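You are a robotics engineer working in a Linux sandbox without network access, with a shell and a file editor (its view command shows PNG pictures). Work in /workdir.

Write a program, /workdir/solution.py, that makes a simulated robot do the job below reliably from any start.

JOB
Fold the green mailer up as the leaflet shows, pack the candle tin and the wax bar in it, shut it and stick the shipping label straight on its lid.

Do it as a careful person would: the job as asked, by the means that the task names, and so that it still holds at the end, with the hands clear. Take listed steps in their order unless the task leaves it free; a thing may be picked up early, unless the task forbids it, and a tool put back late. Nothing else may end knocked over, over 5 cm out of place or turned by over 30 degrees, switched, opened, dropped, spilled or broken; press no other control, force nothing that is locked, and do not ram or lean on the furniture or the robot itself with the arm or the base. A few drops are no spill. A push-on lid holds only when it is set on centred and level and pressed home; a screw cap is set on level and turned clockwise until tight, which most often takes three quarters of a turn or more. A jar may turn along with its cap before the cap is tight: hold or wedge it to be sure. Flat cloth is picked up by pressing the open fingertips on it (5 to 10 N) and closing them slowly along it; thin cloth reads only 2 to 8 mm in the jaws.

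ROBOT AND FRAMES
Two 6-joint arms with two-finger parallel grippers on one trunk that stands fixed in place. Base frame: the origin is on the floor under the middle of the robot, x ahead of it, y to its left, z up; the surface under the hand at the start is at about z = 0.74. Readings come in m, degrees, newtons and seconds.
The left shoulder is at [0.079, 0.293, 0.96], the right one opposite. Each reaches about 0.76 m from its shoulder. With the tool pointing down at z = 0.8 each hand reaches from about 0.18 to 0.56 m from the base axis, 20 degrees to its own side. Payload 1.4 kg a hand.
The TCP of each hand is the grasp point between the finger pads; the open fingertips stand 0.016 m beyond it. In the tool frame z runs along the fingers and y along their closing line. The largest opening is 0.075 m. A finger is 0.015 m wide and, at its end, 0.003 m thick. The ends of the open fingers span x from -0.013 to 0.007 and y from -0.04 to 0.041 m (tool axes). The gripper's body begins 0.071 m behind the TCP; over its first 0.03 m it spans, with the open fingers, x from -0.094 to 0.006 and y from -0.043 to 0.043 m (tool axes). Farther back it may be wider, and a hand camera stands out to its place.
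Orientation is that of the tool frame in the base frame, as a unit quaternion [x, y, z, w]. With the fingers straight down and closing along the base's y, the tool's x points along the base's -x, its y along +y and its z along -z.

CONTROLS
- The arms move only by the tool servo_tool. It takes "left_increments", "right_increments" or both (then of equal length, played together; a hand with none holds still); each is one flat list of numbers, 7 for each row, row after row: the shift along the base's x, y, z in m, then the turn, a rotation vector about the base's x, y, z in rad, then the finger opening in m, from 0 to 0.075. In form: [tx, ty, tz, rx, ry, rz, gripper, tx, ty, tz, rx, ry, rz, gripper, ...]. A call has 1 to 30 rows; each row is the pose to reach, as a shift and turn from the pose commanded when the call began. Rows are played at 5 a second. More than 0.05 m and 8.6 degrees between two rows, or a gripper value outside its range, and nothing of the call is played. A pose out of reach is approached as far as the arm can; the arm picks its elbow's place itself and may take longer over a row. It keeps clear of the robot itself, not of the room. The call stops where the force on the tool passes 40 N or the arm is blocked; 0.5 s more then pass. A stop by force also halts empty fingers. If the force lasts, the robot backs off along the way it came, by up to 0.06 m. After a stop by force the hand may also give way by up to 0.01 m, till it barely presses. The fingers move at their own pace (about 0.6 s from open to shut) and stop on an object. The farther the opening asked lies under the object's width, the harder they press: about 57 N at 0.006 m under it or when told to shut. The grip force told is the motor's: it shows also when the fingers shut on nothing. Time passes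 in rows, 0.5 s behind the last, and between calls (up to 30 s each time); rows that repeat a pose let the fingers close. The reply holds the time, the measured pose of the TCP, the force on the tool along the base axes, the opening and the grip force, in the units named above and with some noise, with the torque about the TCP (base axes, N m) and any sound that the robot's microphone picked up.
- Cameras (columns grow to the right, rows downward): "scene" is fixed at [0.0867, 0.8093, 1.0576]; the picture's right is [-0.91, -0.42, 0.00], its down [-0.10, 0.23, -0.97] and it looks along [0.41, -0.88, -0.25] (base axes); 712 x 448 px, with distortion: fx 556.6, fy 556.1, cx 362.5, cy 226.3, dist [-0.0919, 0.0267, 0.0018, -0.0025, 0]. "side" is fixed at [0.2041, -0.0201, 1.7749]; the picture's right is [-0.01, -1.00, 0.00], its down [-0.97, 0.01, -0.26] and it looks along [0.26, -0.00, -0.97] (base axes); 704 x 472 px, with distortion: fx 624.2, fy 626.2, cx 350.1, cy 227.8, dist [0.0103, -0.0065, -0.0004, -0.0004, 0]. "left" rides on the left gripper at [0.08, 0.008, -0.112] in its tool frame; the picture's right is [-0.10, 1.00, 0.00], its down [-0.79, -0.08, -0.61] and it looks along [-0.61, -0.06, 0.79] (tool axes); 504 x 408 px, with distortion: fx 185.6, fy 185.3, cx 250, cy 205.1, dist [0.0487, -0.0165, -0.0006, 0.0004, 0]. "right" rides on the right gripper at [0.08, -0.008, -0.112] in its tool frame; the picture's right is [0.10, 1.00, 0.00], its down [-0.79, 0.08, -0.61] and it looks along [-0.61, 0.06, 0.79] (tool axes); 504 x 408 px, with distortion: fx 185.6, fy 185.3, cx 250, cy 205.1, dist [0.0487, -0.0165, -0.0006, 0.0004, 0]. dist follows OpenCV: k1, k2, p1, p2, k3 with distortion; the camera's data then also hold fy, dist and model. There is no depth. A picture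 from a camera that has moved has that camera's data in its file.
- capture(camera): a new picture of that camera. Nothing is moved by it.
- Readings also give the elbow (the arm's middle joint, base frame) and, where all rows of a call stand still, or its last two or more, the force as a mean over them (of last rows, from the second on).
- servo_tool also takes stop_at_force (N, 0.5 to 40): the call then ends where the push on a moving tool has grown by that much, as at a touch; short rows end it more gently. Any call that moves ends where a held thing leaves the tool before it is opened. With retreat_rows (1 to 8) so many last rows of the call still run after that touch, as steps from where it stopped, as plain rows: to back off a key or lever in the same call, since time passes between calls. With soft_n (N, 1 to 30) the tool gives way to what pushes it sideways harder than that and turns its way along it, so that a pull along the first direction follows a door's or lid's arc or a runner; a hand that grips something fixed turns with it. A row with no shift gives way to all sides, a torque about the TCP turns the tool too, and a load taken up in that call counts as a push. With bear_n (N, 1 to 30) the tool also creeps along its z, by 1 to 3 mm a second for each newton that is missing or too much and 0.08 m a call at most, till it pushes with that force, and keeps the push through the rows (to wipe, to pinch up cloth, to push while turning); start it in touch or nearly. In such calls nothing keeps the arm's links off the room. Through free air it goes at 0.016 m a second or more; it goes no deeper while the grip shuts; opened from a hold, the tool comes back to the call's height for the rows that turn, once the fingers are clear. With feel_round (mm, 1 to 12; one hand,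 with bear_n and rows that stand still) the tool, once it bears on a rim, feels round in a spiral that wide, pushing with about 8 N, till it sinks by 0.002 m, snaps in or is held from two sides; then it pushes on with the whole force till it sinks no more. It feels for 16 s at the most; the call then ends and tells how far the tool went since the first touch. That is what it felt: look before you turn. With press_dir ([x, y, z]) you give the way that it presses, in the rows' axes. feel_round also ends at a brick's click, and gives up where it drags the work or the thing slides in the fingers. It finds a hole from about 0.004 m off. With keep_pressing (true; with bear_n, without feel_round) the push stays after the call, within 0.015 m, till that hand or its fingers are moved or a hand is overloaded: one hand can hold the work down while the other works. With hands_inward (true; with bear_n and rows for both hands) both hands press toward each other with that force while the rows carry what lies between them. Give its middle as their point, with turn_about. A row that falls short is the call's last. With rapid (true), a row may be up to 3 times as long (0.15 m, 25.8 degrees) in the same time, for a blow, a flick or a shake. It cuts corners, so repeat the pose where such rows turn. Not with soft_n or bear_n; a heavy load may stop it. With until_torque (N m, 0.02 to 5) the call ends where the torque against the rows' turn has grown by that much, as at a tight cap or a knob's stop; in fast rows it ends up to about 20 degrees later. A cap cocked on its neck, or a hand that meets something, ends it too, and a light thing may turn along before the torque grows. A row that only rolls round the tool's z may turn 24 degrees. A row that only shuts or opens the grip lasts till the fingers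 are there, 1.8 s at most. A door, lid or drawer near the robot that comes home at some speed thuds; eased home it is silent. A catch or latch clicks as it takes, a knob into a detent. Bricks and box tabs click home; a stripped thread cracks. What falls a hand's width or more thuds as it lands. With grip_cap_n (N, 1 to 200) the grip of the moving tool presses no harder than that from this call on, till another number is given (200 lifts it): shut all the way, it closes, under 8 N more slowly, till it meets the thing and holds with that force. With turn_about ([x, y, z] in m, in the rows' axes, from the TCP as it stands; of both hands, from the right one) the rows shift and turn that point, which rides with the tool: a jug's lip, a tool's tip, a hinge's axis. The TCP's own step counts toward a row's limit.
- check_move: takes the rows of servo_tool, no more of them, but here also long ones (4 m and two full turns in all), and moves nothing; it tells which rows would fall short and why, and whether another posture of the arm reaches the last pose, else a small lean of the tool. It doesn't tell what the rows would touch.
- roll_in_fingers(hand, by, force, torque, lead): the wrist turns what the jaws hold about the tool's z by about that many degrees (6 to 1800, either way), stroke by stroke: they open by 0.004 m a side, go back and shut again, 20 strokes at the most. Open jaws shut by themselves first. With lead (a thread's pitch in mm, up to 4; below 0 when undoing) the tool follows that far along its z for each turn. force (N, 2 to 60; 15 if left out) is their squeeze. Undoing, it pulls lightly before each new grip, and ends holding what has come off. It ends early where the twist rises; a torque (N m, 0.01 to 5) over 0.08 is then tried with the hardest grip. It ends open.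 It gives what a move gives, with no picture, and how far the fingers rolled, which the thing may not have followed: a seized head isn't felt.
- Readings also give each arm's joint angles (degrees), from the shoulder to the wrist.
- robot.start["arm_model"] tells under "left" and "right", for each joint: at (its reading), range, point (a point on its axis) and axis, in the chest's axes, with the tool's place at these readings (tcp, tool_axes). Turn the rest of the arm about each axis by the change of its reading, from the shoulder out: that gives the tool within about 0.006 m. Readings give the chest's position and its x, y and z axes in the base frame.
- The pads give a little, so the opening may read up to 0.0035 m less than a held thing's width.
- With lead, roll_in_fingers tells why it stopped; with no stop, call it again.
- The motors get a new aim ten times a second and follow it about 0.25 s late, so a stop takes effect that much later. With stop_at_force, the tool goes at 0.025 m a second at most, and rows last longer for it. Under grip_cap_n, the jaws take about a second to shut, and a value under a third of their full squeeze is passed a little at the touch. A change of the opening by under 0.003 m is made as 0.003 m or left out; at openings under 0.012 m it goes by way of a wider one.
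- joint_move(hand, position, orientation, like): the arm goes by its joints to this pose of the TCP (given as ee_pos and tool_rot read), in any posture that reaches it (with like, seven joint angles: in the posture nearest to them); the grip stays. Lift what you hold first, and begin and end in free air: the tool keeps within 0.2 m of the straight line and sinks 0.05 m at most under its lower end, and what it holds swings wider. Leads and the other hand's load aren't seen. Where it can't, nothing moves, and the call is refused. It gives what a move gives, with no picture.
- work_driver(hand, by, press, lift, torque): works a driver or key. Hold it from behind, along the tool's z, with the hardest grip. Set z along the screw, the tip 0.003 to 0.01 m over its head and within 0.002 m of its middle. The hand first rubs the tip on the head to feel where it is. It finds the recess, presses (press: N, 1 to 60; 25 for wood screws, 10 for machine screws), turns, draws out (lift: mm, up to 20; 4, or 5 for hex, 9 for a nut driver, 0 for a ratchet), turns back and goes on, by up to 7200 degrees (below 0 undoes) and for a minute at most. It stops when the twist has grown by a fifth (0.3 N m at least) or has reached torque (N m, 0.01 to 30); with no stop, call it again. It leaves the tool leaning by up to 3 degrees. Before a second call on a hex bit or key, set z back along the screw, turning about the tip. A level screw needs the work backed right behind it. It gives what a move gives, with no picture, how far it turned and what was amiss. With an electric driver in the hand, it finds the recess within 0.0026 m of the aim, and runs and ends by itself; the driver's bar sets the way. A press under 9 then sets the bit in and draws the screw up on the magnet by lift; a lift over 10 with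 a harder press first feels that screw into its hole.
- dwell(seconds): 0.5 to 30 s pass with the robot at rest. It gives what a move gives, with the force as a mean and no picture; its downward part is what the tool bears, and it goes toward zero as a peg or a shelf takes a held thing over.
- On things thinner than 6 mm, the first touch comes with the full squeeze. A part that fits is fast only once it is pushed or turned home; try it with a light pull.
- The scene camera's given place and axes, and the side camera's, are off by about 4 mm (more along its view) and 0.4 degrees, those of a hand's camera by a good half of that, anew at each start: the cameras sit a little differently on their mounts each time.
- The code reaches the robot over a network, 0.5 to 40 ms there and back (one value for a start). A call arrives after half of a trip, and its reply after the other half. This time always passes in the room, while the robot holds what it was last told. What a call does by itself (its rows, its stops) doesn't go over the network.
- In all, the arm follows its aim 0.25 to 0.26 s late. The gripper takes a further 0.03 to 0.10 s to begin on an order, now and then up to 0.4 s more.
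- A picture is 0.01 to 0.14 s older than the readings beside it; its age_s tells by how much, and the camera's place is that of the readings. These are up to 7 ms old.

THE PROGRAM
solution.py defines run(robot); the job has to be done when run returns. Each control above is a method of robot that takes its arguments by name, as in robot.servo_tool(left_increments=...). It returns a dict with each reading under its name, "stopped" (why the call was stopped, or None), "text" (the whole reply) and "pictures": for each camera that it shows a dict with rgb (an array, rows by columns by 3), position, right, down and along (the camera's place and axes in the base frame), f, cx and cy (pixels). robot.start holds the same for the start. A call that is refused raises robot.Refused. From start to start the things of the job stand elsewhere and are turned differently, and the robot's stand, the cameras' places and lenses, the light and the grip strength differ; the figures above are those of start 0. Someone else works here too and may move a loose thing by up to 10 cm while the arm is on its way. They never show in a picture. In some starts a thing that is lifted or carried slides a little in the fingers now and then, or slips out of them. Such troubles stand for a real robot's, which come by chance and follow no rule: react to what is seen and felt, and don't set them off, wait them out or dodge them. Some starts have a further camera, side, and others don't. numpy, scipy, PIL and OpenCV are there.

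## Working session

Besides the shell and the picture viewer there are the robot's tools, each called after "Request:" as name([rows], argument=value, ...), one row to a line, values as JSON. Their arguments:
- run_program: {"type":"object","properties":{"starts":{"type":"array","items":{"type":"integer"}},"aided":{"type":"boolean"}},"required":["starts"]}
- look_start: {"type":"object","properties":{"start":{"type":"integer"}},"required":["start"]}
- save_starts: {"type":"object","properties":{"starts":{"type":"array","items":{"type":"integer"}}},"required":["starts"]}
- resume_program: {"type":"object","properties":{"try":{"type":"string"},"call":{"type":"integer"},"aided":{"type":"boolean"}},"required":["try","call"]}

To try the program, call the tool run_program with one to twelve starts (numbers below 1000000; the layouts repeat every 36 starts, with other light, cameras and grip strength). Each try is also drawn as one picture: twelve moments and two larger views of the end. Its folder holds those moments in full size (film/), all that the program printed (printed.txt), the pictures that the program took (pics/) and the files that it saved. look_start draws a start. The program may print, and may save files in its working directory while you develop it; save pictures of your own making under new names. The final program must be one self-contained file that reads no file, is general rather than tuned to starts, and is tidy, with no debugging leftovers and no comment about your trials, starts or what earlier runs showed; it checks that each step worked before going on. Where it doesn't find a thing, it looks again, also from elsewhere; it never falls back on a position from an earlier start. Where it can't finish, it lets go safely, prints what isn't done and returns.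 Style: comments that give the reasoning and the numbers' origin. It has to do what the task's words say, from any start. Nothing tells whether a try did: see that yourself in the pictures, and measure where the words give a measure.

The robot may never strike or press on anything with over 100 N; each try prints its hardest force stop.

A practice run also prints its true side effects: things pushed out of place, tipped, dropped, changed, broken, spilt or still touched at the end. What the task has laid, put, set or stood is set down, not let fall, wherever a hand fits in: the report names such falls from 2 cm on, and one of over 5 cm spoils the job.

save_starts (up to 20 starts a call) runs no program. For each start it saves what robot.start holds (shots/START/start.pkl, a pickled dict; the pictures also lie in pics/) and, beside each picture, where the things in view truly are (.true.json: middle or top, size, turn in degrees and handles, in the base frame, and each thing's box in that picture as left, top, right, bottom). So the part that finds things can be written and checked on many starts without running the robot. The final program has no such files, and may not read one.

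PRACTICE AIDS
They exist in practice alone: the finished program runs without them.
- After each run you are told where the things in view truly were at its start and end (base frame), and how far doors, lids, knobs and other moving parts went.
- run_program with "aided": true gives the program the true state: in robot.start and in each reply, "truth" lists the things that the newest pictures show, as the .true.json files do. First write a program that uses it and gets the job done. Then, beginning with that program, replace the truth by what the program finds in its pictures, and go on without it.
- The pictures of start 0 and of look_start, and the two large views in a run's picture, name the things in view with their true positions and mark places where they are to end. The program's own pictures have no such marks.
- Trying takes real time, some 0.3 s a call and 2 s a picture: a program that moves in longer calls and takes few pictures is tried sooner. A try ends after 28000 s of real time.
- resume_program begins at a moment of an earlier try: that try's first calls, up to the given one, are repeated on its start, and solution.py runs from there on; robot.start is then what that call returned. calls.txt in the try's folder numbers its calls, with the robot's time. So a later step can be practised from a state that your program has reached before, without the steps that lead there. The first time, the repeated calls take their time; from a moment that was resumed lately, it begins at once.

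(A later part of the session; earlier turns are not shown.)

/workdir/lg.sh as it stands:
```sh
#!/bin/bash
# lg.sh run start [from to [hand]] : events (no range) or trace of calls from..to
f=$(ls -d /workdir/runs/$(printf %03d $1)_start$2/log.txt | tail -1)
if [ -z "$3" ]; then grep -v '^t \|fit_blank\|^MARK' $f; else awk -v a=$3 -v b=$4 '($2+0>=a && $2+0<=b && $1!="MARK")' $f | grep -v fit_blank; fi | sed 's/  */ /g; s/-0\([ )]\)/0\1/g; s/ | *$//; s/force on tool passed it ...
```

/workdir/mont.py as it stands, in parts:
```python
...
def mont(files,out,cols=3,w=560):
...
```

```bash
cd /workdir; cat src/e_fold.py
```

```text
# ------------------------------------------------------------------------------ folding

LEANING = 68  # the front wall, while the sides are rolled: from 76 on its ears prop the wall tops
HOLD = {L: (58, 36), R: (45, 36)}  # on the front wall: from its middle, and up from its crease
CORNER = vec(6, 0, 16)  # of the fingertips, on the side away from their broad backs


class Folding(Layout):
    holder = R

    def wall_grip(self, f, wall, floor=0, load=(0, 0, 0), gap=0, hand=None):
        """A hand's hold on the front wall, with wall and floor at these angles to the table."""
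        hand = hand or self.holder
        v, up = self.holds.get(hand, HOLD[hand])
        point = (vec(46.5, SIGN[hand] * v, HALF_CARD) - 93 * vec(cos(floor), 0, -sin(floor))
                 - up * vec(cos(wall), 0, -sin(wall)))
        return f.pose(point, tool(hand, 38, 90 - wall, 90), gap, CORNER, load)

    def steer(self, f, wall, press=3):
        """Slide the box to this frame by its front wall, and make up for the lag."""
        way = self.wall_grip(f, wall, load=-press * Z)
        self.move({self.holder: [way]})
        self.nudge(self.holder, 0.8 * self.lag(self.holder, self.goal[self.holder])[:3] * vec(1, 1, 0))

    def follow(self, *cameras, doubt=()):
        """The box is where the hand holds it; pictures tell the rest, and whether it slid in the fingers."""
        hand = self.holder
        if hand not in self.holds:
            return self.look(*cameras, slid=5, doubt=doubt)
        require(self.has_card(hand), "the front wall has left the fingers")
        v, up = self.holds[hand]
        across = SIGN[hand] * (self.point(hand, Y) - self.point(hand, 0 * Y))
        yaw, wall = heading(across), np.degrees(np.arccos(across[2]))
        origin = self.point(hand, CORNER) - rot(yaw * Z) @ vec(-46.5 - up * cos(wall), SIGN[hand] * v, 0)
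        self.belief.expect("front", wall, 2)
        self.belief.loosen("back", 5)
        self.belief.loosen("lid", 1.5)
        self.belief.expect("box", (*origin[:2], TABLE, 0, 0, yaw), (4, 4, 1, 0.8, 0.8, 2))
        self.look(*cameras, doubt=doubt)
        if cameras:
            self.holds[hand] = self.hold_of(hand)

    def has_card(self, hand):
        """A wall of 3 mm reads 2 to 3 in the jaws."""
        return 1 < self.width[hand] < 6

    def hold_of(self, hand):
        """How far from the middle of the front wall, and how far up it, the fingertips are."""
        _, v, z = self.box().local(self.point(hand, CORNER))
        return SIGN[hand] * v, z / sin(self.belief["front"])

    def let_go(self, hand):
        del self.holds[hand]
        self.leave(hand)

    def hold_floor(self):
        """Hold the flat blank down with the left hand."""
        turn = tool(L, 32, 0, 30)
        self.place_blank(25)
        f = self.box()
        self.move({L: [f.pose((0, 25, 30), turn, SHUT)],
                   R: [f.pose((-73, -139, 35), tool(R, 10), 30, vec(0, -15, 16))]})
        self.look(L, R, *self.fixed, slid=2)
        require(np.linalg.norm(self.box().origin - f.origin) < 20, "the blank was moved")
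        self.settle({L: self.box().pose((0, 25, 8), turn, SHUT)}, 1)
        self.press(L, 15)

    def prise_ear(self):
        """Bend the right front ear up by its edge."""
        turn, pad = tool(R, 10), vec(0, -15, 16)
        self.move({R: [self.box().pose((-73, -139, 20), turn, 30, pad)]})
        self.look(R, slid=2)
        f = self.box()
        self.settle({R: f.pose((-73, -136.5, 4), turn, 30, pad)})
        self.press(R, 5, 1)
        start = self.goal[R]
        for most in (28, 30):  # the left hand backs the push, and has to stay under the 40 N stop
            self.play({L: [self.goal[L]._replace(place=self.goal[L].place - 9.5 * f.v, load=-12 * Z - 7 * f.v)]}, 3)
            for _ in range(4):
                if np.linalg.norm(self.force[L]) > most:
                    self.nudge(L, 1.5 * Z)

        def edge(angle, push, down=0):
            along = cos(angle) * f.v - sin(angle) * Z
            return start._replace(place=start.place + 42 * (f.v - along), load=push * along - down * Z)

        self.play({R: [edge(0, 17, 6)]}, step=6)
        self.play({R: [edge(angle, 17) for angle in (0, 3, 6, 10, 15, 20, 25, 30, 35, 40, 45, 50)]}, step=3)
        for _ in range(4):
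            if self.read[R][0][2] - start.place[2] < 29:  # 45 degrees, which leaves about 20
                self.nudge(R, 4 * Z)
        self.nudge(L, 12 * f.v, load=-17 * Z)
        self.play({R: [edge(35, 8), edge(25, 0)]}, step=8)
        self.nudge(R, -18 * f.v + 15 * Z)
        self.belief.expect("right front ear", 18, 8)
        self.look(R, slid=5, doubt=["right front ear"])
        require(self.belief["right front ear"] > 12, "the ear stayed down")
        mark()  #dbg

    def start_front(self):
        """Raise the front wall by its ear until it stays clear of the table."""
        def pad(reach, gap, wall=0, height=None):
            point = vec(-32, -90 - reach * cos(42), reach * sin(42) if height is None else height)
            return f.pose(vec(-46.5, 0, 0) + rot(wall * Y) @ point,
                          rot(wall * Y) @ tool(R, 45) @ rot(-(3 + wall / 3) * Y), gap, vec(0, -gap / 2, 16),
                          wall / 8 * vec(sin(wall), 0, cos(wall)))

        f, ear = self.box(), self.belief["right front ear"]
        wide = max(24, 5 + 60 * sin(min(ear, 90)))  # the upper finger passes over the ear's edge
        self.settle({R: pad(70, wide, height=6)})
        self.move({R: [pad(50, wide, height=3.5), pad(25, wide, height=6), pad(18, wide, height=9)]}, step=8)
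        self.move({R: [pad(18, 6)]}, step=7)
        self.shut(R, 200)
        require(self.has_card(R), "the fingers missed the ear")
        self.move({R: [pad(18, 0, wall) for wall in (12, 24, 36, 50)]})
        self.move({R: [pad(18, 0, wall) for wall in (35, 18)]})
        self.nudge(R, gap=20)
        self.nudge(R, -35 * self.goal[R].turn[:, 2])
        self.belief.expect("front", 22, 8)
        self.belief.expect("right front ear", min(ear, 45), 10)

    def take_front(self, upto):
        """Hook a finger behind the front wall's edge, push the wall up and grip it."""
        turn = tool(R, 38, 10, 90)

        def pad(f, angle, depth, push=0, gap=70):
            along, across = vec(cos(angle), 0, -sin(angle)), vec(sin(angle), 0, cos(angle))
            return f.pose(vec(-46.5, -45, 0) - 63 * along, turn, gap, vec(6, gap / 2, 16 - depth),
                          push * along + (1.5 + angle / 22) * across * (depth > 0))

        angle = self.belief["front"]
        self.move({R: [pad(self.box().shifted(-8, -50), angle, -45), pad(self.box().shifted(-8), angle, -20)]})
        self.look(R, *self.fixed, slid=4)
        mark()  #dbg
        f, angle = self.box(), self.belief["front"]
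        require(angle > 8, "the front wall stayed down")
        depth = min(63 * sin(angle) - 3, 12)
        self.settle({R: pad(f.shifted(-8), angle, depth)._replace(load=0 * Z)}, 1)
        steps = [(a, depth, 7, 70) for a in (angle, angle + 5, 30, 37, 45) if angle <= a <= 45]
        steps += [(55, 17, 4, 60), (upto - 12, 22, 0, 45), (upto - 4, 26, 0, 28), (upto, 28, 0, 14)]
        self.move({R: [pad(f, max(a, angle), *rest) for a, *rest in steps]}, step=7)
        self.move({R: [self.wall_grip(f, upto, gap=4, hand=R)]})
        self.belief.expect("front", upto, 3)
        self.grip_front(R)

    def grip_front(self, hand):
        self.shut(hand, 200)
        require(self.has_card(hand), "the fingers missed the front wall")
        self.holder, self.holds[hand] = hand, self.hold_of(hand)

    def raise_front(self):
        """The flat card gives no hold, so the wall is raised in stages: ear, ear's grip, wall's edge."""
        if self.belief["front"] > 50:
            return self.seize_front(R)
        self.hold_floor()
        if self.belief["front"] < 12:
            if self.belief["right front ear"] < 14:
                self.prise_ear()
            self.start_front()
        self.take_front(80)
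        self.nudge(L, load=0 * Z)
        self.nudge(L, 25 * Z + 10 * self.box().v)
        self.follow(L, R, *self.fixed)
        mark()  #dbg

    def work_farther_out(self):
        """Where an arm has come too near the robot's body, the folding moves away from it."""
        for stage in self.places.keys() - {"turn", "shut"}:
            self.places[stage].origin += 15 * self.cramped * X
        self.cramped = False

    def stand_off(self):
        """After a mishap with the flat blank: take both hands away, and see how far the work has got."""
        self.work_farther_out()
        self.retire(L, R)
        self.belief.loosen("right front ear", 6)
        self.look(L, R, *self.fixed, slid=6, doubt=["front", "right front ear"])

    def regain(self):
        """After a mishap with the box in hand: take the free hand away, and grip anew if need be."""
        hand = self.holder
        self.work_farther_out()
        self.retire(OTHER[hand])
        with suppress(Trouble):
            if hand in self.holds:
                self.steer(self.box(), 80)
                self.follow(OTHER[hand], *self.fixed, doubt=["back"])
                if np.linalg.norm(vec(*self.holds[hand]) - HOLD[hand]) < 22:
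                    return
        self.retire(hand)
        self.look(L, R, *self.fixed, slid=6, doubt=["front", "back"])
        self.seize_front(hand)

    def raise_back(self):
        """Hold the lid down and carry the floor up and over it."""
        self.steer(self.places["back"], 80)
        self.follow(L, *self.fixed)
        f, hold = self.box(), tool(L, 45, 0, 45)
        self.move({L: [f.pose((155, 50, 30), hold, SHUT)]})
        self.settle({L: f.pose((155, 50, 10), hold, SHUT)}, 1)
        self.press(L, 18)

        def over(floor, pushing=True):
            along, across = vec(cos(floor), 0, -sin(floor)), vec(sin(floor), 0, cos(floor))
            return self.wall_grip(f, 80 + 0.22 * floor, floor, 3 * along + pushing * floor / 13 * across)

        self.move({R: [over(a) for a in (15, 30, 45, 60, 75, 90)]})
        self.move({R: [over(a) for a in (100, 109)]})
        self.move({R: [over(a, False) for a in (100, 85, 70, 55)]})
        self.nudge(L, load=0 * Z)
        self.play({L: [self.goal[L]._replace(place=self.goal[L].place + shift)
                       for shift in (15 * Z + 10 * f.v, 60 * Z + 130 * f.v)]})
        self.move({R: [over(a, False) for a in (40, 20)] + [self.wall_grip(f, 80)]})
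        self.move({R: [self.wall_grip(f, a, load=(70 - a) / 7 * Z) for a in (92, 104, 117)]})
        self.move({R: [self.wall_grip(f, a, load=-3 * Z) for a in (104, 90, LEANING)]})
        self.belief.expect("back", 49, 8)
        self.belief.loosen("lid", 5)
        self.follow(L, *self.fixed, doubt=["back"])
        require(self.belief["back"] > 34, "the back wall stayed down")
        mark()  #dbg

    def fold_ear(self, hand, wall, place):
        """Push an ear round with one fingertip, far enough for it to stay."""
        def behind(ear, reach=27, off=6, force=0, up=0):
            angle = self.belief[wall] + (end > 0) * min(ear / 6, 6)
            hinge, inward = vec(end * cos(angle), 0, sin(angle)), vec(-end * sin(angle), 0, cos(angle))
            along, face = cos(ear) * s * Y + sin(ear) * inward, sin(ear) * s * Y - cos(ear) * inward
            point = vec(end * 46.5, s * 90, up) + (20 if end > 0 else 26) * hinge + reach * along + off * face
            turn = tool(hand, 42, min(25, ear / 2.4)) if end > 0 else tool(hand, 28, max(0, 18 - ear / 5), -60)
            return self.box().pose(point, turn, SHUT, load=-force * face)

        s, (end, clear, high) = SIGN[hand], (1, 26, 9) if wall == "back" else (-1, 20, 4)
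        self.steer(place, LEANING)
        self.follow()
        if self.belief[f"{hand} {wall} ear"] < 55:
            self.move({hand: [behind(0, 70, 20, up=55)]})
            self.follow(hand, *self.fixed)
            self.track({hand: [behind(0, reach, clear, up=high) for reach in (60, 42, 27)]
                        + [behind(ear, force=1.5) for ear in range(0, 141, 20)]})
            self.move({hand: [behind(90), behind(70, off=14), behind(60, 45, 25, up=50), behind(60, 45, 35, up=85)]})
            self.belief.expect(f"{hand} {wall} ear", 72, 6)
        mark()  #dbg

    def finger(self, f, hand, v, z, lean, gap=SHUT, push=(0, 0)):
        """The tip of the inner finger at this place across a side wall."""
        s = SIGN[hand]
        return f.pose((-5, s * v, z), tool(hand, lean), gap, vec(0, -s * gap / 2, 16), (0, s * push[0], push[1]))

    def raise_outer(self, hand, wall):
        """Lift the box, and set it down with the side flap on a finger."""
        f, holder = self.box(), self.holder
        aside = f.shifted(v=-60 * SIGN[hand], z=115)
        self.move({holder: [self.wall_grip(f.shifted(z=60), wall - 2), self.wall_grip(aside, wall - 2)],
                   hand: [self.finger(f, hand, 205, z, 45) for z in (110, 80)]})
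        self.track({holder: [self.wall_grip(g, wall - 2) for g in (aside, f.shifted(z=115))]
                    + [self.wall_grip(f.shifted(z=z), wall) for z in (78, 46, 20, 9, 8, 8)],
                    hand: [self.finger(f, hand, *row) for row in (
                        (205, 28, 45), (200, 28, 45), (180, 25, 45), (160, 25, 45), (148, 28, 45),
                        (137, 38, 45), (120, 48, 42), (101, 54, 38, SHUT, (-1, 0)))]})
        self.press(holder, 6, 2, 40)

    def roll(self, hand, wall):
        """Roll the inner wall over the ears."""
        def sweep(*rows):
            self.follow()
            self.track({hand: [self.finger(self.box(), hand, *row) for row in rows]}, step=10)

        mark()  #dbg
        if wall == LEANING:
            self.turn_front(84)
        sweep((99, 106, 35), (79, 105, 30, SHUT, (-1, 0)), (63, 97, 22, 46), (51, 82, 16, 62))
        if wall == LEANING:
            self.turn_front(LEANING)
        sweep((48, 65, 12, 58), (48, 51, 10, 53), (50, 38, 7, 48), (54, 26, 4, 42), (62, 18, 1, 33),
              (72, 17, 0, 23), (79, 22, -1, 18))
        self.latch(hand)

    def turn_front(self, *angles):
        """Turn the front wall about its crease, from where the hand now presses it down."""
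        self.follow()
        f, start = self.box(), self.goal[self.holder]
        hinge, ways = start.place + f.at(-46.5, 0, HALF_CARD) - self.point(self.holder, 0 * Z), []
        for angle in angles:
            turn = rot((angle - self.belief["front"]) * f.v)
            ways.append(start._replace(place=hinge + turn @ (start.place - hinge), turn=turn @ start.turn))
        self.play({self.holder: ways})

    def latch(self, hand):
        """Click the inner wall's tab into the floor.

        A firm pinch drags the tab across the floor to its slot.  A light one then lets the pads
        slide, so that they pull the inner wall down beside the outer one.
        """
        clicks = self.clicks
        for v in (91, 95, 99, 93, 87):
            for gap, cap in ((0, 16), (14, 16), (0, 6)):
                self.track({hand: [self.finger(self.box(), hand, v - gap / 2, 26, -2, gap)]}, grip_cap_n=cap)
            require(6 < self.width[hand] < 15, f"the {hand} inner wall did not come down")  # three plies
            for _ in range(7):
                if self.clicks == clicks:
                    self.nudge(hand, -2.5 * Z, load=-7 * Z)
            self.nudge(hand, load=0 * Z, gap=18)
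            if self.clicks > clicks:
                break
        else:
            raise Trouble(f"the {hand} tab did not click")
        for part, angle in (("outer", 89.5), ("top", 80), ("inner", 99), ("front ear", 89), ("back ear", 89)):
            self.belief.expect(f"{hand} {part}", angle, 1)
        self.nudge(hand, gap=26)
        self.nudge(hand, 75 * Z)
        mark()  #dbg

    def fold_side(self, hand):
        """Ears, outer wall, inner wall.  Once a side is done, the front wall can stand upright."""
        wall, ears = LEANING if hand == L else 91, [f"{hand} front ear", f"{hand} back ear"]
        self.fold_ear(hand, "back", self.places[L if hand == L else "ear"])
        self.fold_ear(hand, "front", self.places[hand])
        if wall != LEANING:
            self.steer(self.places[hand], 98)
            self.steer(self.places[hand], wall)
        self.follow(hand, *self.fixed, doubt=ears)
        require(min(self.belief[ear] for ear in ears) > 45, f"a {hand} ear stayed out")
        self.raise_outer(hand, wall)
        self.roll(hand, wall)

    def seize_front(self, hand):
        """Take hold of the raised front wall from above."""
        def over(height, gap=40):
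            way = self.wall_grip(self.box(), self.belief["front"], gap=gap, hand=hand)
            return way._replace(place=way.place - height * way.turn[:, 2])

        self.move({hand: [self.box().pose((-30, SIGN[hand] * 130, 110), tool(hand, 30, 10, 45), 26), over(65)]})
        self.follow(hand, *self.fixed)
        self.track({hand: [over(55), over(30), over(8), over(0, 20)]})
        self.grip_front(hand)

    def change_hands(self):
        """Pass the front wall from the right hand to the left."""
        if L not in self.holds:
            self.seize_front(L)
        if R in self.holds:
            self.let_go(R)
        self.nudge(L, load=-3 * Z)
        self.move({R: [self.box().pose((-40, -160, 115), tool(R, 30, 0, 0), SHUT)]})
        mark()  #dbg

    def stand_back(self):
        """Push the back wall upright from behind, where its ears snap under the wall tops.

        The lid's crease would give way before that, so the last push is made on the wall itself.
        """
        def behind(wall, high, v=62, off=7, lean=10, force=0):
            along, across = vec(cos(wall), 0, sin(wall)), vec(sin(wall), 0, -cos(wall))
            return self.box().pose(vec(46.5, -v, HALF_CARD) + high * along + off * across,
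                                   tool(R, 55, lean), SHUT, load=-force * across)

        self.steer(self.places["stand"], 90, 5)
        self.follow(R, *self.fixed)
        wall = self.belief["back"]
        self.move({R: [self.finger(self.box(), R, 170, 130, 45), behind(wall, 165, 175, 35)]})
        self.track({R: [behind(wall, 165, 120, 35), behind(wall, 165, 62, 30)]
                    + [behind(angle, 165) for angle in np.linspace(wall, 72, 3)]
                    + [behind(74, high, lean=lean) for high, lean in ((130, 0), (95, -10), (60, -15))]})
        self.nudge(self.holder, load=self.goal[self.holder].load + 5 * self.box().u)
        for angle in (80, 86, 92, 98, 104):
            self.track({R: [behind(angle, 58, lean=-10, force=7)]}, 0)
        self.nudge(self.holder, load=-3 * Z)
        self.move({R: [self.box().pose(point, tool(R, 55, -5), SHUT) for point in ((65, -66, 60), (75, -150, 110))]})
        self.belief.expect("back", 91, 1)
        self.belief.expect("lid", 0, 4)
        self.follow(R, *self.fixed, doubt=["back", "lid"])
        require(self.belief["back"] > 80, "the back wall did not snap upright")
        self.belief.expect("back", 91, 1)

    def stand_by(self):
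        """Take the right hand out of the left one's way."""
        y = min(self.belief["y"], self.places["shut"].origin[1]) - 250
        self.move({R: [Frame(330, y).pose((0, 0, 170), tool(R, 20), SHUT)]})

    def set_down(self):
        """Leave the box where it is to be packed and shut."""
        self.stand_by()
        self.steer(self.places["shut"], 91)
        self.follow()
        self.let_go(L)
        self.look(L, *self.fixed, slid=3, doubt=["front"])
        require(self.belief["front"] > 80, "the front wall did not snap upright")
        self.belief.expect("front", 90, 1)
        mark()  #dbg

    def put_back(self):
        """Bring the open box back if it has strayed from its place."""
        box, place = self.box(), self.places["shut"]
        if np.linalg.norm(box.origin - place.origin) > 30 or abs(wrap(box.yaw - place.yaw)) > 12:
            self.seize_front(L)
            self.set_down()

    def stand_up(self):
        self.stand_back()
        self.set_down()

    def seat_wall(self, hand):
        """Press a side wall's top level; the click leaves its inner edge 2 mm high."""
        def over(z):
            return self.box().pose((-18, SIGN[hand] * 89, z), tool(hand, -8, 30, 90), SHUT)

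        with suppress(Trouble):
            self.move({hand: [over(150), over(110)]})
            self.look(hand, *self.fixed, slid=2)
            self.track({hand: [over(z) for z in (90, 78, 74)]})
            self.press(hand, 18)
            self.belief.expect(hand + " top", 92, 3)
            self.belief.expect(hand + " inner", 87, 3)
        self.nudge(hand, load=0 * Z)
        self.nudge(hand, 80 * Z)

    def fold(self):
        attempt(self.raise_front, self.stand_off, 6)
        for step in (self.raise_back, lambda: self.fold_side(L), self.change_hands, lambda: self.fold_side(R),
                     self.stand_up):
            attempt(step, self.regain)
        self.retire(L)
        self.seat_wall(R)
        self.stand_by()
        self.seat_wall(L)
        mark()  #dbg
```

```bash
cd /workdir; ls runs/103_start1010 runs/103_start1010/pics | tr '\n' ' ' | cut -c1-3000; echo; cat mont.py; cat lr.sh; cat ev.sh; cat rs.sh
```

```text
runs/103_start1010: calls.txt film film.png pics printed.txt solution.py  runs/103_start1010/pics: 000_left.json 000_left.png 000_right.json 000_right.png 000_scene.json 000_scene.png 000_side.json 000_side.png 002_scene.json 002_scene.png 003_side.json 003_side.png 004_left.json 004_left.png 005_right.json 005_right.png 007_scene.json 007_scene.png 008_side.json 008_side.png 009_left.json 009_left.png 010_right.json 010_right.png 013_scene.json 013_scene.png 014_side.json 014_side.png 015_left.json 015_left.png 016_right.json 016_right.png 044_scene.json 044_scene.png 045_side.json 045_side.png 046_left.json 046_left.png 047_right.json 047_right.png 049_left.json 049_left.png 050_right.json 050_right.png 051_scene.json 051_scene.png 052_side.json 052_side.png 061_right.json 061_right.png 095_right.json 095_right.png 110_right.json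 110_right.png 111_scene.json 111_scene.png 112_side.json 112_side.png 122_left.json 122_left.png 123_right.json 123_right.png 124_scene.json 124_scene.png 125_side.json 125_side.png 129_left.json 129_left.png 130_scene.json 130_scene.png 131_side.json 131_side.png 153_left.json 153_left.png 154_scene.json 154_scene.png 155_side.json 155_side.png 160_left.json 160_left.png 161_scene.json 161_scene.png 162_side.json 162_side.png 180_left.json 180_left.png 181_scene.json 181_scene.png 182_side.json 182_side.png 196_left.json 196_left.png 197_scene.json 197_scene.png 198_side.json 198_side.png 257_left.json 257_left.png 258_scene.json 258_scene.png 259_side.json 259_side.png 273_right.json 273_right.png 274_scene.json 274_scene.png 275_side.json 275_side.png 292_right.json 292_right.png 293_scene.json 293_scene.png 294_side.json 294_side.png 312_right.json 312_right.png 313_scene.json 313_scene.png 314_side.json 314_side.png 352_right.json 352_right.png 353_scene.json 353_scene.png 354_side.json 354_side.png 363_right.json 363_right.png 364_scene.json 364_scene.png 365_side.json 365_side.png 405_right.json 405_right.png 406_scene.json 406_scene.png 407_side.json 407_side.png 416_right.json 416_right.png 417_scene.json 417_scene.png 418_side.json 418_side.png 425_right.json 425_right.png 426_scene.json 426_scene.png 427_side.json 427_side.png 431_right.json 431_right.png 432_scene.json 432_scene.png 433_side.json 433_side.png 452_right.json 452_right.png 453_scene.json 453_scene.png 454_side.json 454_side.png 

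import sys,cv2,numpy as np
def mont(files,out,cols=3,w=560):
    ims=[]
    for f in files:
        im=cv2.imread(f) if isinstance(f,str) else f
        if im is None: continue
        h=int(im.shape[0]*w/im.shape[1]); im=cv2.resize(im,(w,h),interpolation=cv2.INTER_AREA if w<im.shape[1] else cv2.INTER_CUBIC)
        if isinstance(f,str): cv2.putText(im,f[-26:],(4,14),0,0.45,(0,255,255),1)
        ims.append(im)
    H=max(i.shape[0] for i in ims)
    ims=[np.pad(i,((0,H-i.shape[0]),(0,0),(0,0))) for i in ims]
    while len(ims)%cols: ims.append(np.zeros_like(ims[0]))
    cv2.imwrite(out,np.vstack([np.hstack(ims[i:i+cols]) for i in range(0,len(ims),cols)]))
if __name__=='__main__':
    mont(sys.argv[4:],sys.argv[1],int(sys.argv[2]),int(sys.argv[3]))
#!/bin/bash
# lr.sh run start from to : trace without the idle hand
CUT=400 /workdir/lg.sh $@ | sed -E 's/ [lr]\([^)]*\)~\([^)]*\)F\([^)]*\)g[0-9]+//; s/out of reach, approached as far as the arm can//' | cut -c1-${W:-110}
#!/bin/bash
# ev.sh run : failures of each start
for d in /workdir/runs/$(printf %03d $1)_start*; do echo "== ${d##*start}"; grep -h "FAILED\|TROUBLE\|CRASH\|^END\|STOP\|SEEK\|stuck\|Not done" $d/log.txt | sed 's/  */ /g; s/force on tool passed its limit at/F/; s/the //g' | cut -c1-${CUT:-105}; done
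#!/bin/bash
# rs.sh run start call 'code' : solution.py that resumes ; rs.sh : whole job
if [ -z "$1" ]; then B='begin(robot)'; C='r.lay_out(); mark(); r.fold(); r.pack(); r.close(); r.label(); r.withdraw()'; else B="begin(robot,($1,$2,$3))"; C="$4"; fi
cat > /workdir/solution.py <<F
import sys; sys.path.insert(0,'/workdir')
from lab import *
def run(robot):
    r=$B
    def job():
        $C
    guard(job)
F
```

```bash
cd /workdir; sed -n 300,372p runs/103_start1010/calls.txt | cut -c1-160
```

```text
300 322.1 s servo_tool
301 323.2 s servo_tool
302 324.4 s servo_tool
303 325.3 s servo_tool
304 326.2 s servo_tool
305 327.1 s servo_tool
306 328.1 s servo_tool
307 329.5 s servo_tool
308 330.7 s servo_tool
309 332.7 s servo_tool
310 333.4 s servo_tool
311 334.9 s servo_tool
312 335.8 s servo_tool
313 336.7 s servo_tool
314 338.0 s servo_tool
315 340.1 s servo_tool
316 341.0 s servo_tool
317 341.7 s servo_tool
318 341.7 s capture
319 341.7 s capture
320 341.8 s capture
321 346.7 s servo_tool
322 347.4 s servo_tool
323 348.1 s servo_tool
324 348.9 s servo_tool
325 350.4 s servo_tool
326 351.1 s servo_tool
327 351.8 s servo_tool
328 352.6 s servo_tool
329 352.6 s capture
330 352.6 s capture
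331 352.6 s capture
332 359.3 s servo_tool
333 360.2 s servo_tool
334 361.2 s servo_tool
335 362.1 s servo_tool
336 363.0 s servo_tool
337 363.8 s servo_tool
338 364.6 s servo_tool
339 365.4 s servo_tool
340 366.1 s servo_tool
341 366.8 s servo_tool
342 367.6 s servo_tool
343 368.3 s servo_tool
344 369.0 s servo_tool
345 369.7 s servo_tool
346 370.4 s servo_tool
347 371.1 s servo_tool
348 371.9 s servo_tool
349 373.7 s servo_tool
350 375.0 s servo_tool
351 376.1 s servo_tool
352 377.1 s servo_tool
353 378.0 s servo_tool
354 379.0 s servo_tool
355 380.4 s servo_tool
356 381.4 s servo_tool
357 382.6 s servo_tool
358 383.8 s servo_tool
359 384.8 s servo_tool
360 386.1 s servo_tool
361 386.8 s servo_tool
362 388.0 s servo_tool
363 389.5 s servo_tool
364 390.4 s servo_tool
365 391.7 s servo_tool
366 393.2 s servo_tool
367 394.1 s servo_tool
368 394.9 s servo_tool
369 394.9 s capture
370 394.9 s capture
371 394.9 s capture
372 400.3 s servo_tool
```

```bash
cd /workdir; P=runs/103_start1010/pics; python3 mont.py /tmp/m.png 3 600 $P/312_right.png $P/313_scene.png $P/314_side.png $P/352_right.png $P/353_scene.png $P/354_side.png $P/363_right.png $P/364_scene.png $P/365_side.png; ls runs/103_start1010/film
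```

```text
00_0s.png
01_25s.png
02_68s.png
03_98s.png
04_124s.png
05_157s.png
06_226s.png
07_281s.png
08_333s.png
09_371s.png
10_416s.png
11_460s.png
```

View /tmp/m.png

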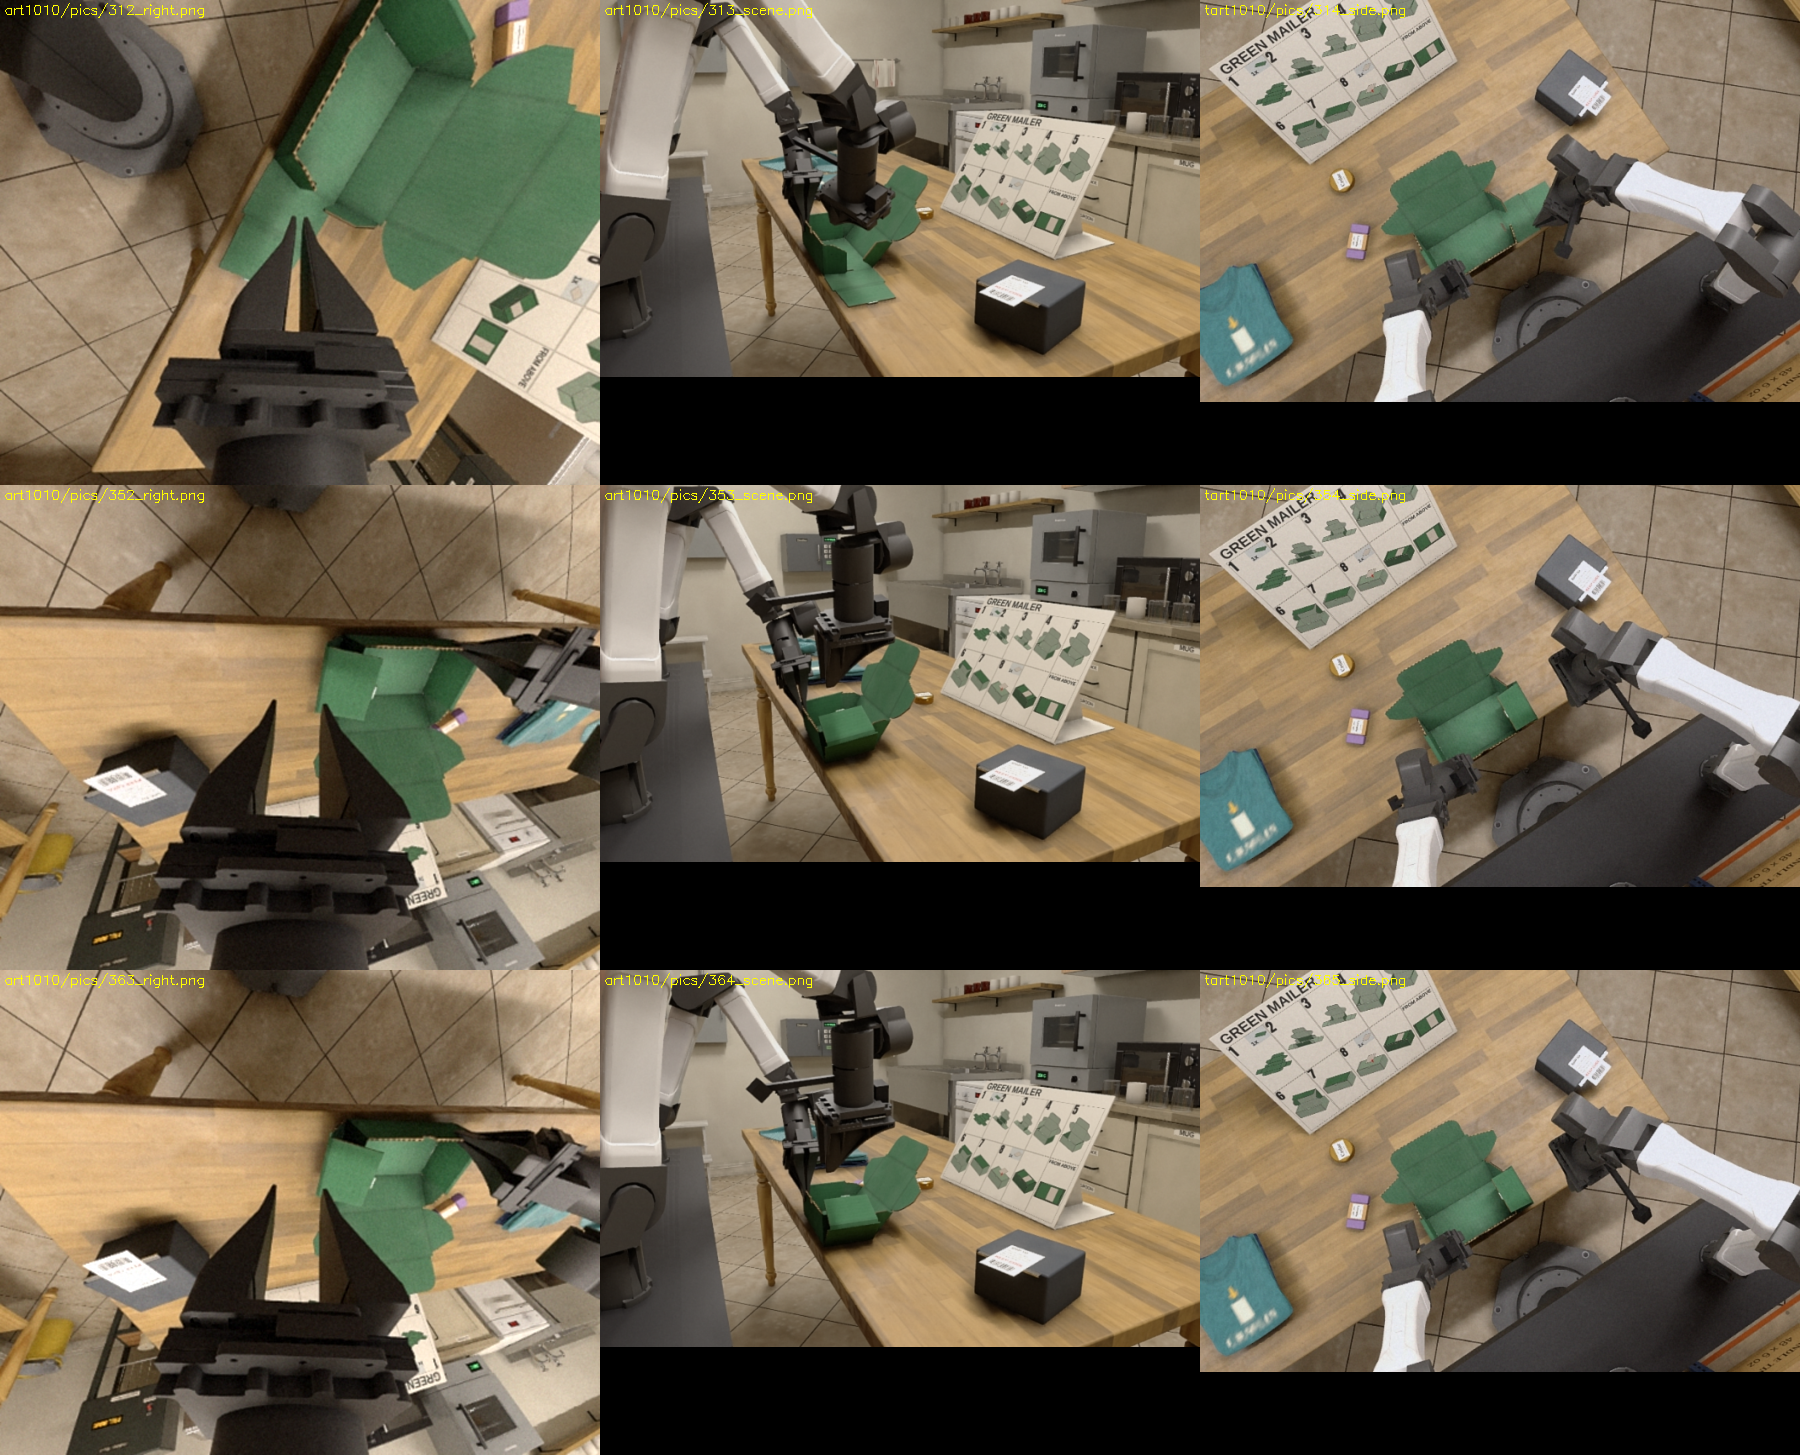

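```bash
cd /workdir; for r in $(seq 85 104); do for d in runs/$(printf %03d $r)_start*; do [ -f $d/printed.txt ] || continue; cat $d/log.txt $d/printed.txt 2>/dev/null | grep -h "inner wall\|tab did not\|ear stayed out" | sort -u | sed "s|^|${d#runs/} |" | cut -c1-130; done; done; for r in $(seq 85 104); do echo -n "$r:$(ls -d runs/$(printf %03d $r)_start* 2>/dev/null | wc -l) "; done; echo; cat src/c_move.py
```

```text
086_start0 TROUBLE the right tab did not click
086_start35 TROUBLE the left tab did not click
087_start0 TROUBLE the right tab did not click
087_start29 TROUBLE the right tab did not click
087_start35 TROUBLE the right tab did not click
088_start0 TROUBLE the right tab did not click
088_start4 TROUBLE the right tab did not click
100_start11   FAILED 388 the right tab did not click ('latch', 294)
100_start11   FAILED 468 the right tab did not click ('latch', 294)
103_start1010 Not done: folding the mailer, packing, shutting the lid, sticking on the label, because a right ear stayed out.
103_start1010 Trying again, because a right ear stayed out.
103_start1010 Trying again, because the right inner wall did not come down.
85:0 86:4 87:4 88:3 89:1 90:4 91:1 92:1 93:1 94:1 95:1 96:1 97:1 98:1 99:10 100:12 101:12 102:1 103:12 104:1 


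# ------------------------------------------------------------------------------ moving

# TCP, orientation, opening, and the force in N that the fingertips push with there.
Way = namedtuple("Way", "place turn gap load")
MOST_TRIM = vec(12, 12, 10, 4, 4, 4)


def tool(hand, side=0, ahead=0, twist=0):
    """Orientation of a hand that points down, its wrist leaning to its own side and back.

    With twist 0 the jaws close along v and the fingers' broad backs face the lid; with twist 90
    they close along u and the backs face the other hand.
    """
    s = SIGN[hand]
    return rot(-ahead * Y) @ rot(-s * side * X) @ rot(-s * twist * Z) @ np.diag([-1.0, 1, -1])


class Frame:
    """A level frame on the table: where the box is, or where it is to be."""

    def __init__(self, x, y, yaw=0.0, lift=0.0):
        self.origin, self.yaw, self.turn = vec(x, y, TABLE + lift), yaw, rot(yaw * Z)
        self.u, self.v = self.turn[:, 0], self.turn[:, 1]

    def at(self, u, v, z=0):
        return self.origin + self.turn @ vec(u, v, z)

    def place(self, points):
        return self.origin + points @ self.turn.T

    def local(self, point):
        return (point - self.origin) @ self.turn

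    def shifted(self, u=0, v=0, z=0):
        x, y, height = self.at(u, v, z)
        return Frame(x, y, self.yaw, height - TABLE)

    def pose(self, point, turn, gap, part=TIP, load=(0, 0, 0)):
        """Waypoint that has this part of the tool at this point."""
        return Way(self.at(*point) - self.turn @ turn @ part, self.turn @ turn, gap,
                   self.turn @ vec(*load))


class Rig:
    """The robot's controls, in true poses."""

    def __init__(self, robot):
        self.robot = robot
        self.read, self.force, self.width, self.holds = {}, {}, {}, {}
        self.clicks, self.cramped, self.trim = 0, False, {hand: np.zeros(6) for hand in SIGN}
        self.note(robot.start)
        self.belief = Belief(self.read)
        self.aim = {hand: (*self.read[hand], self.width[hand]) for hand in SIGN}
        self.goal = {hand: Way(*self.aim[hand], np.zeros(3)) for hand in SIGN}
        self.fixed = [name for name in robot.start["pictures"] if name not in SIGN]

    def note(self, reply):
        self.reply = reply
        self.clicks += "click" in str(reply.get("heard"))
        for hand in SIGN:
            self.read[hand] = (1000 * vec(*reply[hand + "_ee_pos"]),
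                               Rotation.from_quat(reply[hand + "_tool_rot"]).as_matrix())
            self.force[hand] = vec(*reply[hand + "_force"])
            self.width[hand] = 1000 * reply[hand + "_finger_gap"]

    def point(self, hand, part=TIP):
        """Where this part of the tool truly is."""
        place, turn = self.belief.true_pose(hand, *self.read[hand], self.goal[hand].load)
        return place + turn @ part

    def box(self):
        return Frame(self.belief["x"], self.belief["y"], self.belief["yaw"])

    def play(self, ways, step=30.0, **options):
        """Take the hands through these waypoints, as read, together."""
        rows, legs = {hand: [self.aim[hand]] for hand in ways}, []
        for leg, goals in enumerate(zip(*ways.values())):
            self.goal.update(zip(ways, goals))
            moves = {}
            for hand, goal in zip(ways, goals):
                place, turn = overshot(hand, goal.place, goal.turn, goal.load)
                if hand not in self.holds:
                    place, turn = in_reach(hand, place, turn)
                last = rows[hand][-1]
                moves[hand] = place - last[0], rotvec(turn @ last[1].T), goal.gap - last[2]
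            count = 1 + int(max(max(np.linalg.norm(shift) / step, np.linalg.norm(turn) / 7)
                                for shift, turn, _ in moves.values()))
            legs += [leg] * count
            for hand, (shift, turn, opening) in moves.items():
                place, first, gap = rows[hand][-1]
                rows[hand] += [(place + f * shift, rot(f * turn) @ first, gap + f * opening)
                               for f in np.arange(1, count + 1) / count]
        for done in range(0, len(legs), 30):
            row, short = self.send({hand: rows[hand][1 + done:31 + done] for hand in ways}, options)
            if row:
                rest = {hand: ways[hand][legs[min(done + row, len(legs)) - 1]:] for hand in ways}
                if not short:  # the stop has relaxed the idle hand too
                    self.play({hand: [self.goal[hand]] for hand in SIGN if hand not in ways})
                elif done + row == 1:  # this waypoint cannot be got any nearer
                    rest = {hand: way[1:] or way * (hand not in short) for hand, way in rest.items()}
                return self.play({hand: way for hand, way in rest.items() if way}, step, **options)

    def send(self, rows, options):
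        """Play up to 30 (place, turn, opening) rows.

        Where the call ends early without harm, tells in which row, and which hands fell short.
        """
        increments = {}
        for hand in rows:
            place, turn, _ = self.aim[hand]
            increments[hand + "_increments"] = [
                float(x) for row in rows[hand]
                for x in (*(row[0] - place) / 1000, *np.radians(rotvec(row[1] @ turn.T)),
                          np.clip(row[2] / 1000, 0, 0.075))]
        try:
            self.note(self.robot.servo_tool(**increments, **options))
        except self.robot.Refused as refusal:
            raise Trouble(f"a move was refused ({refusal})") from refusal
        stop = self.reply["stopped"]
        short = dict(re.findall(r"(\w+) hand out of reach.*?row (\d+)", self.reply["text"]))
        last = min(map(int, short.values()), default=0)
        self.cramped |= "meet the robot's body" in self.reply["text"]
        self.aim.update({hand: rows[hand][last - 1] for hand in rows})
        trace(*rows)  #dbg
        if stop:  # both arms now take their measured pose for their command
            self.aim = {hand: (*self.read[hand], self.aim[hand][2]) for hand in SIGN}
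            freed = re.search(r"row (\d+) \((\w+) hand\): the held thing left", stop)
            if freed and freed[2] not in self.holds:  # card that was only caught between the jaws
                return int(freed[1]), {}
            self.goal = {hand: Way(*self.aim[hand], np.zeros(3)) for hand in SIGN}
            raise Trouble(f"the arm was stopped ({stop})")
        for hand in short:
            self.rebase(hand)
        return last, short

    def rebase(self, hand):
        """A hand that fell short has an unknown command; a joint move to where it is gives it a known one."""
        place, turn = self.read[hand]
        self.aim[hand] = place, turn, self.aim[hand][2]
        with suppress(self.robot.Refused):
            self.note(self.robot.joint_move(
                hand=hand, position=list(place / 1000), orientation=list(Rotation.from_matrix(turn).as_quat()),
                like=self.reply[hand + "_joint angles"]))

    def as_read(self, hand, way):
        return Way(*self.belief.read_pose(hand, way.place, way.turn, way.load), way.gap, way.load)

    def lag(self, hand, aim):
        return np.r_[aim.place - self.read[hand][0], rotvec(aim.turn @ self.read[hand][1].T)]

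    def move(self, ways, **options):
        """Take the hands through these true waypoints: {hand: [Way, ...]}."""
        self.play({hand: [self.as_read(hand, way) for way in ways[hand]] for hand in ways}, **options)
        for hand in ways:
            free = hand not in self.holds and not self.goal[hand].load.any()
            self.trim[hand] = (0.7 * free * self.lag(hand, self.goal[hand])).clip(-MOST_TRIM, MOST_TRIM)

    def nudge(self, hand, shift=0.0, **changes):
        """Go on from the last waypoint by this shift, or with another gap or load."""
        goal = self.goal[hand]
        self.play({hand: [goal._replace(place=goal.place + shift, **changes)]})

    def shut(self, hand, force):
        """Only shut the fingers; such a row lasts till they have stopped."""
        self.goal[hand] = self.goal[hand]._replace(gap=0)
        self.send({hand: [(*self.aim[hand][:2], 0)]}, {"grip_cap_n": force})

    def track(self, ways, gain=0.6, **options):
        """Like move, but each waypoint makes up for part of the lag at the one before.

        Friction and weight leave the tool up to 10 mm behind.  Only for light pushes.
        """
        for step in zip(*ways.values()):
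            aims = {hand: self.as_read(hand, way) for hand, way in zip(ways, step)}
            self.play({hand: [aim._replace(place=aim.place + self.trim[hand][:3],
                                           turn=rot(self.trim[hand][3:]) @ aim.turn)]
                       for hand, aim in aims.items()}, **options)
            for hand, aim in aims.items():
                self.trim[hand] = (self.trim[hand] + gain * self.lag(hand, aim)).clip(-MOST_TRIM, MOST_TRIM)

    def settle(self, goals, rounds=2):
        """Go to these poses in free air, and make up for the lag."""
        self.track({hand: [way] * (1 + rounds) for hand, way in goals.items()}, 0.8)

    def press(self, hand, force, step=1.5, most=21):
        """Lower a hand in small steps till it touches, then press down with this force."""
        for _ in range(int(most / step)):
            self.nudge(hand, -step * Z)
            if self.force[hand][2] > 6.5:  # going down through free air reads 2 to 4 N
                place, turn = self.read[hand]
                return self.play({hand: [Way(place, turn, self.goal[hand].gap, -force * Z)]})
        raise Trouble(f"the {hand} hand found nothing to press on")

    def slide(self, ways, force):
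        """Take pressing fingertips along level ways, as read, so that they keep reading this force."""
        trim = {hand: np.zeros(3) for hand in ways}
        for step in zip(*ways.values()):
            self.play({hand: [way._replace(place=way.place + trim[hand])] for hand, way in zip(ways, step)}, 10)
            for hand, way in zip(ways, step):
                lag, rise = way.place - self.read[hand][0], np.clip((self.force[hand][2] - force) / 8, -1.5, 2)
                trim[hand] = (trim[hand] + (*0.5 * lag[:2], rise)).clip(-18, 18)

    def leave(self, hand, gap=26, by=55):
        """Open a hand and draw it back along its fingers."""
        self.nudge(hand, load=0 * Z, gap=gap)
        self.nudge(hand, -by * self.goal[hand].turn[:, 2])

    def retire(self, *hands):
        """Let go, back out along the fingers, and wait high up beside the box."""
        for hand in hands:
            self.holds.pop(hand, None)
            with suppress(Trouble):
                gap = np.clip(self.width[hand] + 16, 45 * (self.goal[hand].gap == 0), 75)
                self.leave(hand, gap, 40 * (self.point(hand)[2] < TABLE + 200))
        for hand in hands:
            self.nudge(hand, max(0, TABLE + 160 - self.point(hand)[2]) * Z)
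        self.move({hand: [Frame(330, np.clip(self.belief["y"], -50, 100) + SIGN[hand] * 200).pose(
            (0, 0, 180), tool(hand, 15, 5), 30)] for hand in hands})

    def picture(self, camera):
        pic = Picture(camera, self.robot.capture(camera=camera)["pictures"][camera])
        if camera in SIGN:
            self.belief.take_in(pic, *self.read[camera], self.goal[camera].load)
        else:
            self.belief.take_in(pic)
        return pic

    def look(self, *cameras, slid=0.0, doubt=()):
        """Fit the box in new pictures.

        It may have slid by so many mm since the last ones, or been moved if no hand holds it, and
        the creases in doubt may be at any angle.
        """
        self.belief.loosen("box", vec(slid, slid, 0, 0, 0, slid / 3))
        pics = [self.picture(camera) for camera in cameras]
        if pics:
            self.belief.seek(pics)
            if doubt:
                self.belief.choose(pics, doubt)
            self.belief.fit(pics)
        return pics
```

```bash
cd /workdir; P=runs/103_start1010/pics; python3 - <<'E'
import cv2,mont
P='runs/103_start1010/pics/'
ims=[]
for n in (353,364,406,417,426,432,453):
    im=cv2.imread(P+f'{n}_scene.png')[150:400,180:460]; cv2.putText(im,str(n),(4,14),0,0.5,(0,255,255),1); ims.append(im)
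mont.mont(ims,'/tmp/m.png',4,400)
E
```

```text
(no output)
```

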